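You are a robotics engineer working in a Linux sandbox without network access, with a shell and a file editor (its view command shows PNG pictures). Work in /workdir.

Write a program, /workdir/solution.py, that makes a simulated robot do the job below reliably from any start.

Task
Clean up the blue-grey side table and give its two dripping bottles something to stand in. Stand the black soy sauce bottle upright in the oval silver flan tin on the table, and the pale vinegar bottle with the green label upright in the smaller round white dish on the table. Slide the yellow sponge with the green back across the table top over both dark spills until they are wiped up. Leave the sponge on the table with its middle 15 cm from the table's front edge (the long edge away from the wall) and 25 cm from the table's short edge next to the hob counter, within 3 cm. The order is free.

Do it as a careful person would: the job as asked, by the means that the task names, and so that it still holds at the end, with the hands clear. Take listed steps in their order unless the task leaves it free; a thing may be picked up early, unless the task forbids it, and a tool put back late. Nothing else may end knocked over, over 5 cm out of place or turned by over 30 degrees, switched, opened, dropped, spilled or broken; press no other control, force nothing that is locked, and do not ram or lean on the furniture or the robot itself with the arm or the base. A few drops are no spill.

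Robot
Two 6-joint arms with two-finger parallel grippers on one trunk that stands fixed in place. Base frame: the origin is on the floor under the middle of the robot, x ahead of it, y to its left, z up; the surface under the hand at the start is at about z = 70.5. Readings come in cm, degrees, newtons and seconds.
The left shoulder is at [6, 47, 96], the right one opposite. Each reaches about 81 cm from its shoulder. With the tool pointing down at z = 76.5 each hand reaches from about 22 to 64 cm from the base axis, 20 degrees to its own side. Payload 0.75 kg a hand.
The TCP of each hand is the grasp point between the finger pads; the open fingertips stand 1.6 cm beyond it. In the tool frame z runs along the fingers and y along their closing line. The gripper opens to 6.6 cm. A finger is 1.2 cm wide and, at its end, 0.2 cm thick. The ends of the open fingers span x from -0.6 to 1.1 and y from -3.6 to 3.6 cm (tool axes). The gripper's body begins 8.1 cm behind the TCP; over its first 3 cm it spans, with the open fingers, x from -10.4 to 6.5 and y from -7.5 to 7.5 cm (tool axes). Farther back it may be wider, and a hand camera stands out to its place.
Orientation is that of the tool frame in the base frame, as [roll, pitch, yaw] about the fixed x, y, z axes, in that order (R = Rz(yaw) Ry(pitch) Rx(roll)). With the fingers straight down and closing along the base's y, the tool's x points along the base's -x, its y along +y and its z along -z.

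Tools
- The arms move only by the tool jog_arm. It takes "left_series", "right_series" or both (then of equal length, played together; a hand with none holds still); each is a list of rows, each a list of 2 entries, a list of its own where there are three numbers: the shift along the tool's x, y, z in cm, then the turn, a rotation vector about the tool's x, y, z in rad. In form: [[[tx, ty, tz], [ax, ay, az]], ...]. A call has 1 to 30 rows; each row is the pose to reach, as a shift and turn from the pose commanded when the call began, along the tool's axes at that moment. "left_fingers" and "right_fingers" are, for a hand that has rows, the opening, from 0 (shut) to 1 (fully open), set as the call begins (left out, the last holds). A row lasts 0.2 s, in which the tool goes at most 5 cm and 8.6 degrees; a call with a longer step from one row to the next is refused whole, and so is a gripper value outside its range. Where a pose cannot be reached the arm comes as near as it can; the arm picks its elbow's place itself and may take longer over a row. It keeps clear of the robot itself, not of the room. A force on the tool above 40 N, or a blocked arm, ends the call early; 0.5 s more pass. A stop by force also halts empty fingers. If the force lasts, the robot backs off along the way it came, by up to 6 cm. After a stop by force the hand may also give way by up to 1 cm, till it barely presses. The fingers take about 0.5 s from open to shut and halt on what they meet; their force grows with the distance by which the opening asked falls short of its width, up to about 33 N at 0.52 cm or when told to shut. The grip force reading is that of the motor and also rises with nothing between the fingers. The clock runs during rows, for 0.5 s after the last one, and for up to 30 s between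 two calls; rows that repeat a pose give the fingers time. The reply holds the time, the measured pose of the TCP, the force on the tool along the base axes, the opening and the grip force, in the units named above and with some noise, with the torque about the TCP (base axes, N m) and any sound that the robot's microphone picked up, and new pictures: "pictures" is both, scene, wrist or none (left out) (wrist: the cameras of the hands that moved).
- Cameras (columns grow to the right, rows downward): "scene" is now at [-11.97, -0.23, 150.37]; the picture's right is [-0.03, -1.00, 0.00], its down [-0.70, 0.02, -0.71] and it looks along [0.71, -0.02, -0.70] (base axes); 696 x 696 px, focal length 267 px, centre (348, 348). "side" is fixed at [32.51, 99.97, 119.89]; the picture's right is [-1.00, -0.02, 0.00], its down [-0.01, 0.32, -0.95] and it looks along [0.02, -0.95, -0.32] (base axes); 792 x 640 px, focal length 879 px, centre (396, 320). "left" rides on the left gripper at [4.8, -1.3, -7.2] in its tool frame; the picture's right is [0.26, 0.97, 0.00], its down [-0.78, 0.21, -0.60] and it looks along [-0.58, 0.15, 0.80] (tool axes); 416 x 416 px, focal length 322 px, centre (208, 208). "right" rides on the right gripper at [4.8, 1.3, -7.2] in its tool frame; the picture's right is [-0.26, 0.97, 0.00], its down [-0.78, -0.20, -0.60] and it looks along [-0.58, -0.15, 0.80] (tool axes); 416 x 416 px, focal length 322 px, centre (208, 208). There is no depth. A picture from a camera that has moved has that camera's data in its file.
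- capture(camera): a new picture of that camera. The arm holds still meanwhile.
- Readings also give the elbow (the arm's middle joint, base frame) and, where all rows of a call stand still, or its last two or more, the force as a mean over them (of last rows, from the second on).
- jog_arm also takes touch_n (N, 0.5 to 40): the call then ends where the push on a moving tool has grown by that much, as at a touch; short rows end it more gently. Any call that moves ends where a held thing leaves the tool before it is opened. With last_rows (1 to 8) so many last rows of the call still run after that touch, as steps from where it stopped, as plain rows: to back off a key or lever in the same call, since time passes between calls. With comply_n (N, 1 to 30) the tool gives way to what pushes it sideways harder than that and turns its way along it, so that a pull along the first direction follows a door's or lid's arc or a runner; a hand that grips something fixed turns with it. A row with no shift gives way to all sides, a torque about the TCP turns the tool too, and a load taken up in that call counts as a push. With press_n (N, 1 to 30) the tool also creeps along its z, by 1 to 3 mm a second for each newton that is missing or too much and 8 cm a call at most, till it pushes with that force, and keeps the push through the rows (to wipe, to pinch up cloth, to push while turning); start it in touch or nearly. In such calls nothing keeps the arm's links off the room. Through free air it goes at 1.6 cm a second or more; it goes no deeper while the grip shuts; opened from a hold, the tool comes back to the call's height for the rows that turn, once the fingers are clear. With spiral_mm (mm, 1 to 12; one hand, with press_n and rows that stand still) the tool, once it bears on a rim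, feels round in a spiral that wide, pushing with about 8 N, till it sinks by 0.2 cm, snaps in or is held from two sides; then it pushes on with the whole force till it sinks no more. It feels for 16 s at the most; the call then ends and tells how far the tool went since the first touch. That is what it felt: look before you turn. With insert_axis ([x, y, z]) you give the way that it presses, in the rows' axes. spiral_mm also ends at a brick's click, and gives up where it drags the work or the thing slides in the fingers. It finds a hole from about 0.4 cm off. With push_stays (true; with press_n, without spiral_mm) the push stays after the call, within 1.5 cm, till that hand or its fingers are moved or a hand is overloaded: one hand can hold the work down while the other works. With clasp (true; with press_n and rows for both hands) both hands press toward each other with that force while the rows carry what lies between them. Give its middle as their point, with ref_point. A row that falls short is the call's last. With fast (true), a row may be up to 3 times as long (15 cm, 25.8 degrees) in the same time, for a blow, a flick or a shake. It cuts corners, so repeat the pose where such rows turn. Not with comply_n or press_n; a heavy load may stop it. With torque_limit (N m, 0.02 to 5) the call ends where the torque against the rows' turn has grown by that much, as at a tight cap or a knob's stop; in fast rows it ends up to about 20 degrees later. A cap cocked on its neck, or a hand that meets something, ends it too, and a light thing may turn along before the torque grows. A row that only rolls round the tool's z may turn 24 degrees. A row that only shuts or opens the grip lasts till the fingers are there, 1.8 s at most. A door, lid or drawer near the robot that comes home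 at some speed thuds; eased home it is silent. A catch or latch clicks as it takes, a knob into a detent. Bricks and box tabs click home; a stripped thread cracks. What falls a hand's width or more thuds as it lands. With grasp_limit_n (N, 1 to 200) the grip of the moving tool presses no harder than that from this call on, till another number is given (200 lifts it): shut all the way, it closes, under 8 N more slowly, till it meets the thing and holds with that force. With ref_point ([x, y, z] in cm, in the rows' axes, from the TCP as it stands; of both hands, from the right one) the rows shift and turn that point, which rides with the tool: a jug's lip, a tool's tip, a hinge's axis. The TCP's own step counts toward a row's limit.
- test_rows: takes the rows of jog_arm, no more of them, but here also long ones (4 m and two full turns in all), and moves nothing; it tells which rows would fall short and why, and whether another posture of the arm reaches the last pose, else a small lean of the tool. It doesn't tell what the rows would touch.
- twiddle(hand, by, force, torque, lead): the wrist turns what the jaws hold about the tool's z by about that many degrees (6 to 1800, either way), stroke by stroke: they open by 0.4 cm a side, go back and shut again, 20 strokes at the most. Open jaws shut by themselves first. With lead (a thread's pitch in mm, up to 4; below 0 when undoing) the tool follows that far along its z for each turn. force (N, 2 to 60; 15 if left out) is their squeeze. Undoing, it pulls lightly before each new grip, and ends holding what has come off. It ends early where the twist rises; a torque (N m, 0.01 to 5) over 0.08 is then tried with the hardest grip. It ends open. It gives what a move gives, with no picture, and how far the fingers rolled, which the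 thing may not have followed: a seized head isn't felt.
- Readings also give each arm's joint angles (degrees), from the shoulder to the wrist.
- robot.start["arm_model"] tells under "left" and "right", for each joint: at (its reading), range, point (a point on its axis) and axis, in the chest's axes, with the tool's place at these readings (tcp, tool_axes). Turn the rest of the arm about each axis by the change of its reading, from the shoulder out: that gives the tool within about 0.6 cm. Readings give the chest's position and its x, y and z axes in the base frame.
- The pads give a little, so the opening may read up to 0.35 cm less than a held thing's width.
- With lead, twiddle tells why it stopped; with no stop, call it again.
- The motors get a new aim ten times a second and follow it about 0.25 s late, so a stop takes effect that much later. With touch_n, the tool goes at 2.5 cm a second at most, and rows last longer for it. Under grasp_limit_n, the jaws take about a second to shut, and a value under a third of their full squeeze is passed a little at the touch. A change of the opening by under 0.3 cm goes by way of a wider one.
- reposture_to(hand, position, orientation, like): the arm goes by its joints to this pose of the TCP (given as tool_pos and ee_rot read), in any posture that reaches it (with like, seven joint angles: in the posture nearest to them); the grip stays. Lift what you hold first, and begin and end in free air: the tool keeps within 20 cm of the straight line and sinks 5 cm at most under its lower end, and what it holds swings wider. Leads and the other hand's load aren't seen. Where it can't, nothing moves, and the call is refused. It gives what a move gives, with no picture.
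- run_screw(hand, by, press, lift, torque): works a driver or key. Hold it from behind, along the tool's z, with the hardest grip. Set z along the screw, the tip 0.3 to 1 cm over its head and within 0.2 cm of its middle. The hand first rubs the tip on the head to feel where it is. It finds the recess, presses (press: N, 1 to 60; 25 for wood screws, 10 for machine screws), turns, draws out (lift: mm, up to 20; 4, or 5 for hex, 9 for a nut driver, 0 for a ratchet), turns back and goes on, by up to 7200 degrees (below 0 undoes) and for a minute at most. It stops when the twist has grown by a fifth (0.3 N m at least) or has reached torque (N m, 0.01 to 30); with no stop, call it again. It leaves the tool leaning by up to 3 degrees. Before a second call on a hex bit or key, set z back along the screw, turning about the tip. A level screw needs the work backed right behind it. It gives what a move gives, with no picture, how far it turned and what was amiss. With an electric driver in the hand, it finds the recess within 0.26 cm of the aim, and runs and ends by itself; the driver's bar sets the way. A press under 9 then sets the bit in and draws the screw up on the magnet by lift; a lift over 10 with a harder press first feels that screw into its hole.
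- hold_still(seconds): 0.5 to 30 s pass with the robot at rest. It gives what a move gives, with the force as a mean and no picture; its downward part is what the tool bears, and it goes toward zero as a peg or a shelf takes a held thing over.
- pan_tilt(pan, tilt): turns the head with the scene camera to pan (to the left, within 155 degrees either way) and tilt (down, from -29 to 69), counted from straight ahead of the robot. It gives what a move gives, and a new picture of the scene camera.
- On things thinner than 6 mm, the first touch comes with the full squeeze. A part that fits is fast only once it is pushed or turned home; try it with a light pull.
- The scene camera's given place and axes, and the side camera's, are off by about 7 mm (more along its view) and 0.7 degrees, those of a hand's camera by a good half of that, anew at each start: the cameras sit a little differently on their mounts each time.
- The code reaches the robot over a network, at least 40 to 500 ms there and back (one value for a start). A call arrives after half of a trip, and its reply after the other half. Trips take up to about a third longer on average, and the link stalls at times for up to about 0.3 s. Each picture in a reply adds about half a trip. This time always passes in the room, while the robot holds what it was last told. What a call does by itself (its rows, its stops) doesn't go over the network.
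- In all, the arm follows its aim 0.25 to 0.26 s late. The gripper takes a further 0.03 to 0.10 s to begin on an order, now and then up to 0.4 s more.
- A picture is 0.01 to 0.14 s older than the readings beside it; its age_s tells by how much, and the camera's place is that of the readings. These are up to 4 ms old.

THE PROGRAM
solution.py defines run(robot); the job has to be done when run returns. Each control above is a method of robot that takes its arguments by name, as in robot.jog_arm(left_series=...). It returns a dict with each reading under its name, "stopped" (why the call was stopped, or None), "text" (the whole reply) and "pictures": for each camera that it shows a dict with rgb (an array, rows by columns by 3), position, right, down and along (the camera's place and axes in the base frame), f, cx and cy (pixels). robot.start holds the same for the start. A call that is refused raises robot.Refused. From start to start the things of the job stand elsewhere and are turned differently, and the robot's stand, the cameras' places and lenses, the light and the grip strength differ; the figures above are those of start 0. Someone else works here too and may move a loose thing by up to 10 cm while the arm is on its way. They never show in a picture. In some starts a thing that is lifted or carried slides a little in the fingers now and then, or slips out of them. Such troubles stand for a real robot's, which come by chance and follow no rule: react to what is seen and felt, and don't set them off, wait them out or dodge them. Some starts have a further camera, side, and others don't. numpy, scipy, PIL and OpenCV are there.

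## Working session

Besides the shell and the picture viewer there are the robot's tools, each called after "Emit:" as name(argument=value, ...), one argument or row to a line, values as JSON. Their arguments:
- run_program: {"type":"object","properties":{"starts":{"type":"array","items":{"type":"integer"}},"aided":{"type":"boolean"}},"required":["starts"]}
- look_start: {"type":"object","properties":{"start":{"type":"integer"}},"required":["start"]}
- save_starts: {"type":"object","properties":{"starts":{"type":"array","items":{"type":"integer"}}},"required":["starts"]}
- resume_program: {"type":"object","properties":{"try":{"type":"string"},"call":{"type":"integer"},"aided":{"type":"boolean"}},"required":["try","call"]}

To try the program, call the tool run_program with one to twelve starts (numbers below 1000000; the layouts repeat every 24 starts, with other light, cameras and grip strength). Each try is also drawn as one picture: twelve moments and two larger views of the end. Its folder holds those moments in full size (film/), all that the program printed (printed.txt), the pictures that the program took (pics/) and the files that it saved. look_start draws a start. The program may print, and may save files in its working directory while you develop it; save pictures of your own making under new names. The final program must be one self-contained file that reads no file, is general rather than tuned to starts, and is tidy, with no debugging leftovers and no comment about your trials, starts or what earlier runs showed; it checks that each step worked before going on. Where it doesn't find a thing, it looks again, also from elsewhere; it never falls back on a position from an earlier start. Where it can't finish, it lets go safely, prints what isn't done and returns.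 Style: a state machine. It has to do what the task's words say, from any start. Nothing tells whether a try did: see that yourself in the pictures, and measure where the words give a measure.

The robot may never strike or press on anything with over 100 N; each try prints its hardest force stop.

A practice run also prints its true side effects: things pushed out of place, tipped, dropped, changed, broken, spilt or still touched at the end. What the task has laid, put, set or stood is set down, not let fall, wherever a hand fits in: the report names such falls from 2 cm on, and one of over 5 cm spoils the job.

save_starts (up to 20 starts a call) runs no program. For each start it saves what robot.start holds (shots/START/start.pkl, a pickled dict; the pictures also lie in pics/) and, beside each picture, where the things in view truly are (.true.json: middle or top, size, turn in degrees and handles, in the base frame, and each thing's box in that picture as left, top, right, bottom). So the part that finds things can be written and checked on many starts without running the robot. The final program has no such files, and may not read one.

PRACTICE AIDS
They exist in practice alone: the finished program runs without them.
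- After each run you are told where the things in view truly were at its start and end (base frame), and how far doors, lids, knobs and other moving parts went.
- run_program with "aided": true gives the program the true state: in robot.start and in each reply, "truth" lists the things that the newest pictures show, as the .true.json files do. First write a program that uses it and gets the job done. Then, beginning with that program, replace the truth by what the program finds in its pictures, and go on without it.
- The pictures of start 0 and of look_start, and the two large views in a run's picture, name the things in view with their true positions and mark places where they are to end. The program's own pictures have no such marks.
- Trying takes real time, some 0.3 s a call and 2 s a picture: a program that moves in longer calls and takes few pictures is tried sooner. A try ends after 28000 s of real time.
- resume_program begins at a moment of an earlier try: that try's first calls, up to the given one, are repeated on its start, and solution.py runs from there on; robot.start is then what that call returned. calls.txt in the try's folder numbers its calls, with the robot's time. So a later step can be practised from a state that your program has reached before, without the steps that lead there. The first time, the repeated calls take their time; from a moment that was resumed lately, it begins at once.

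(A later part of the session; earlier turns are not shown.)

View /workdir/v/a.png

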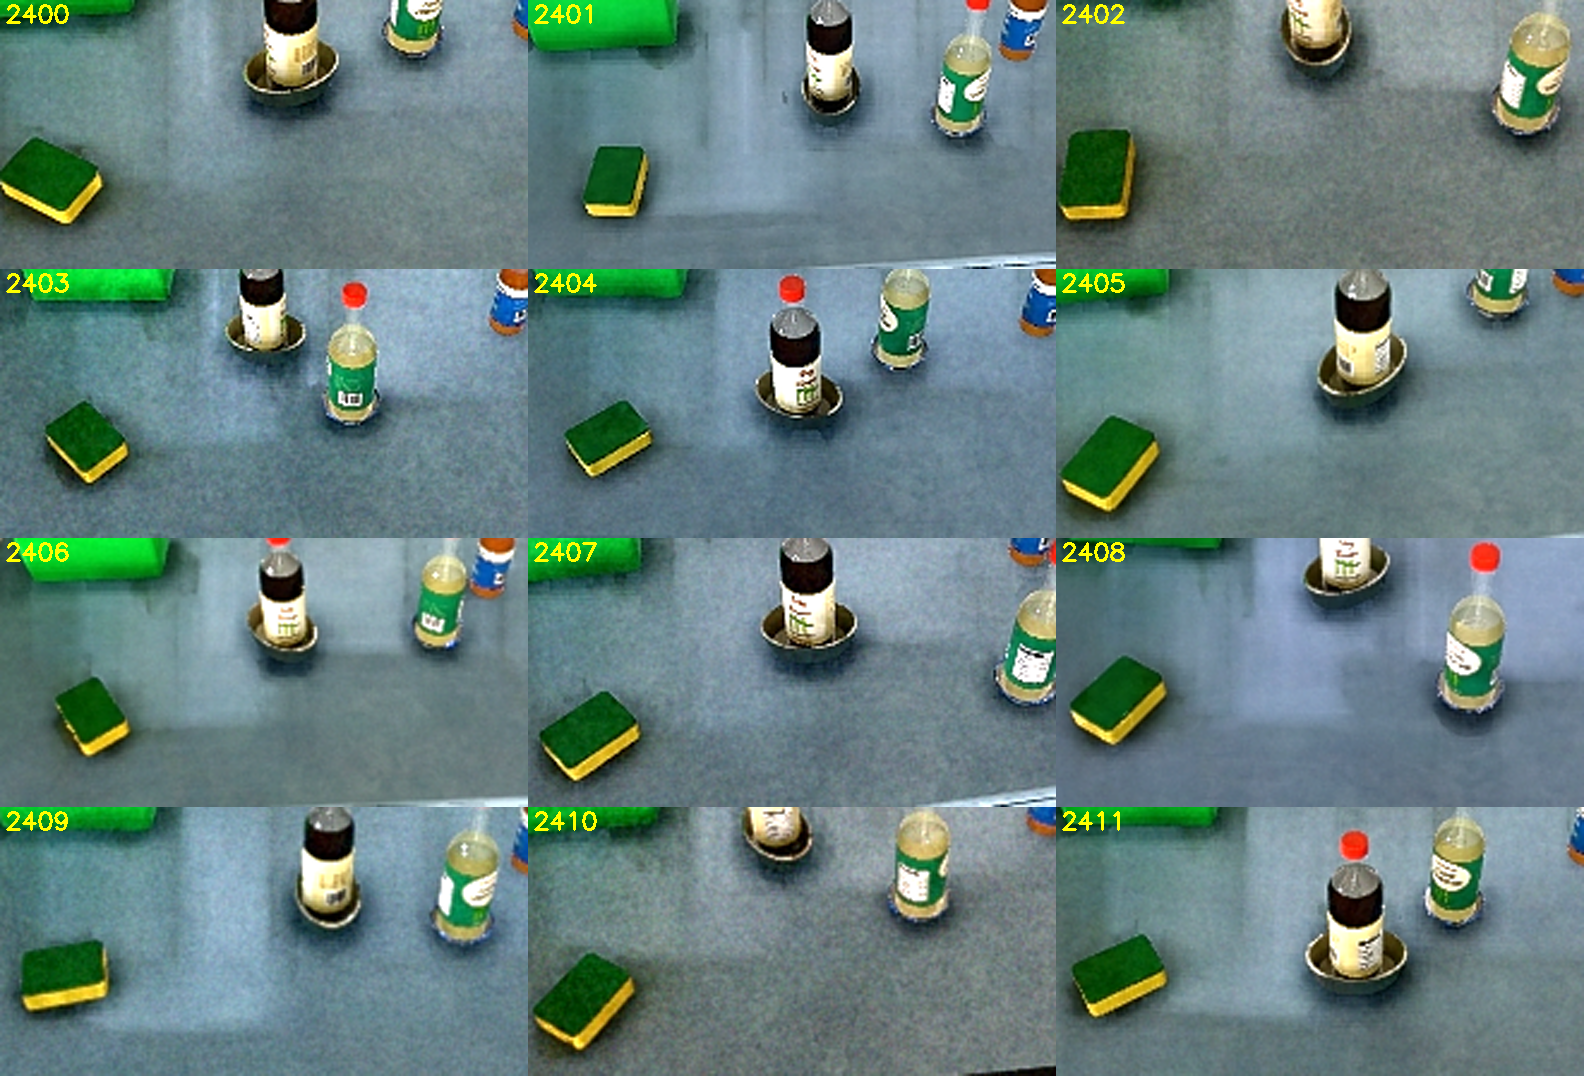

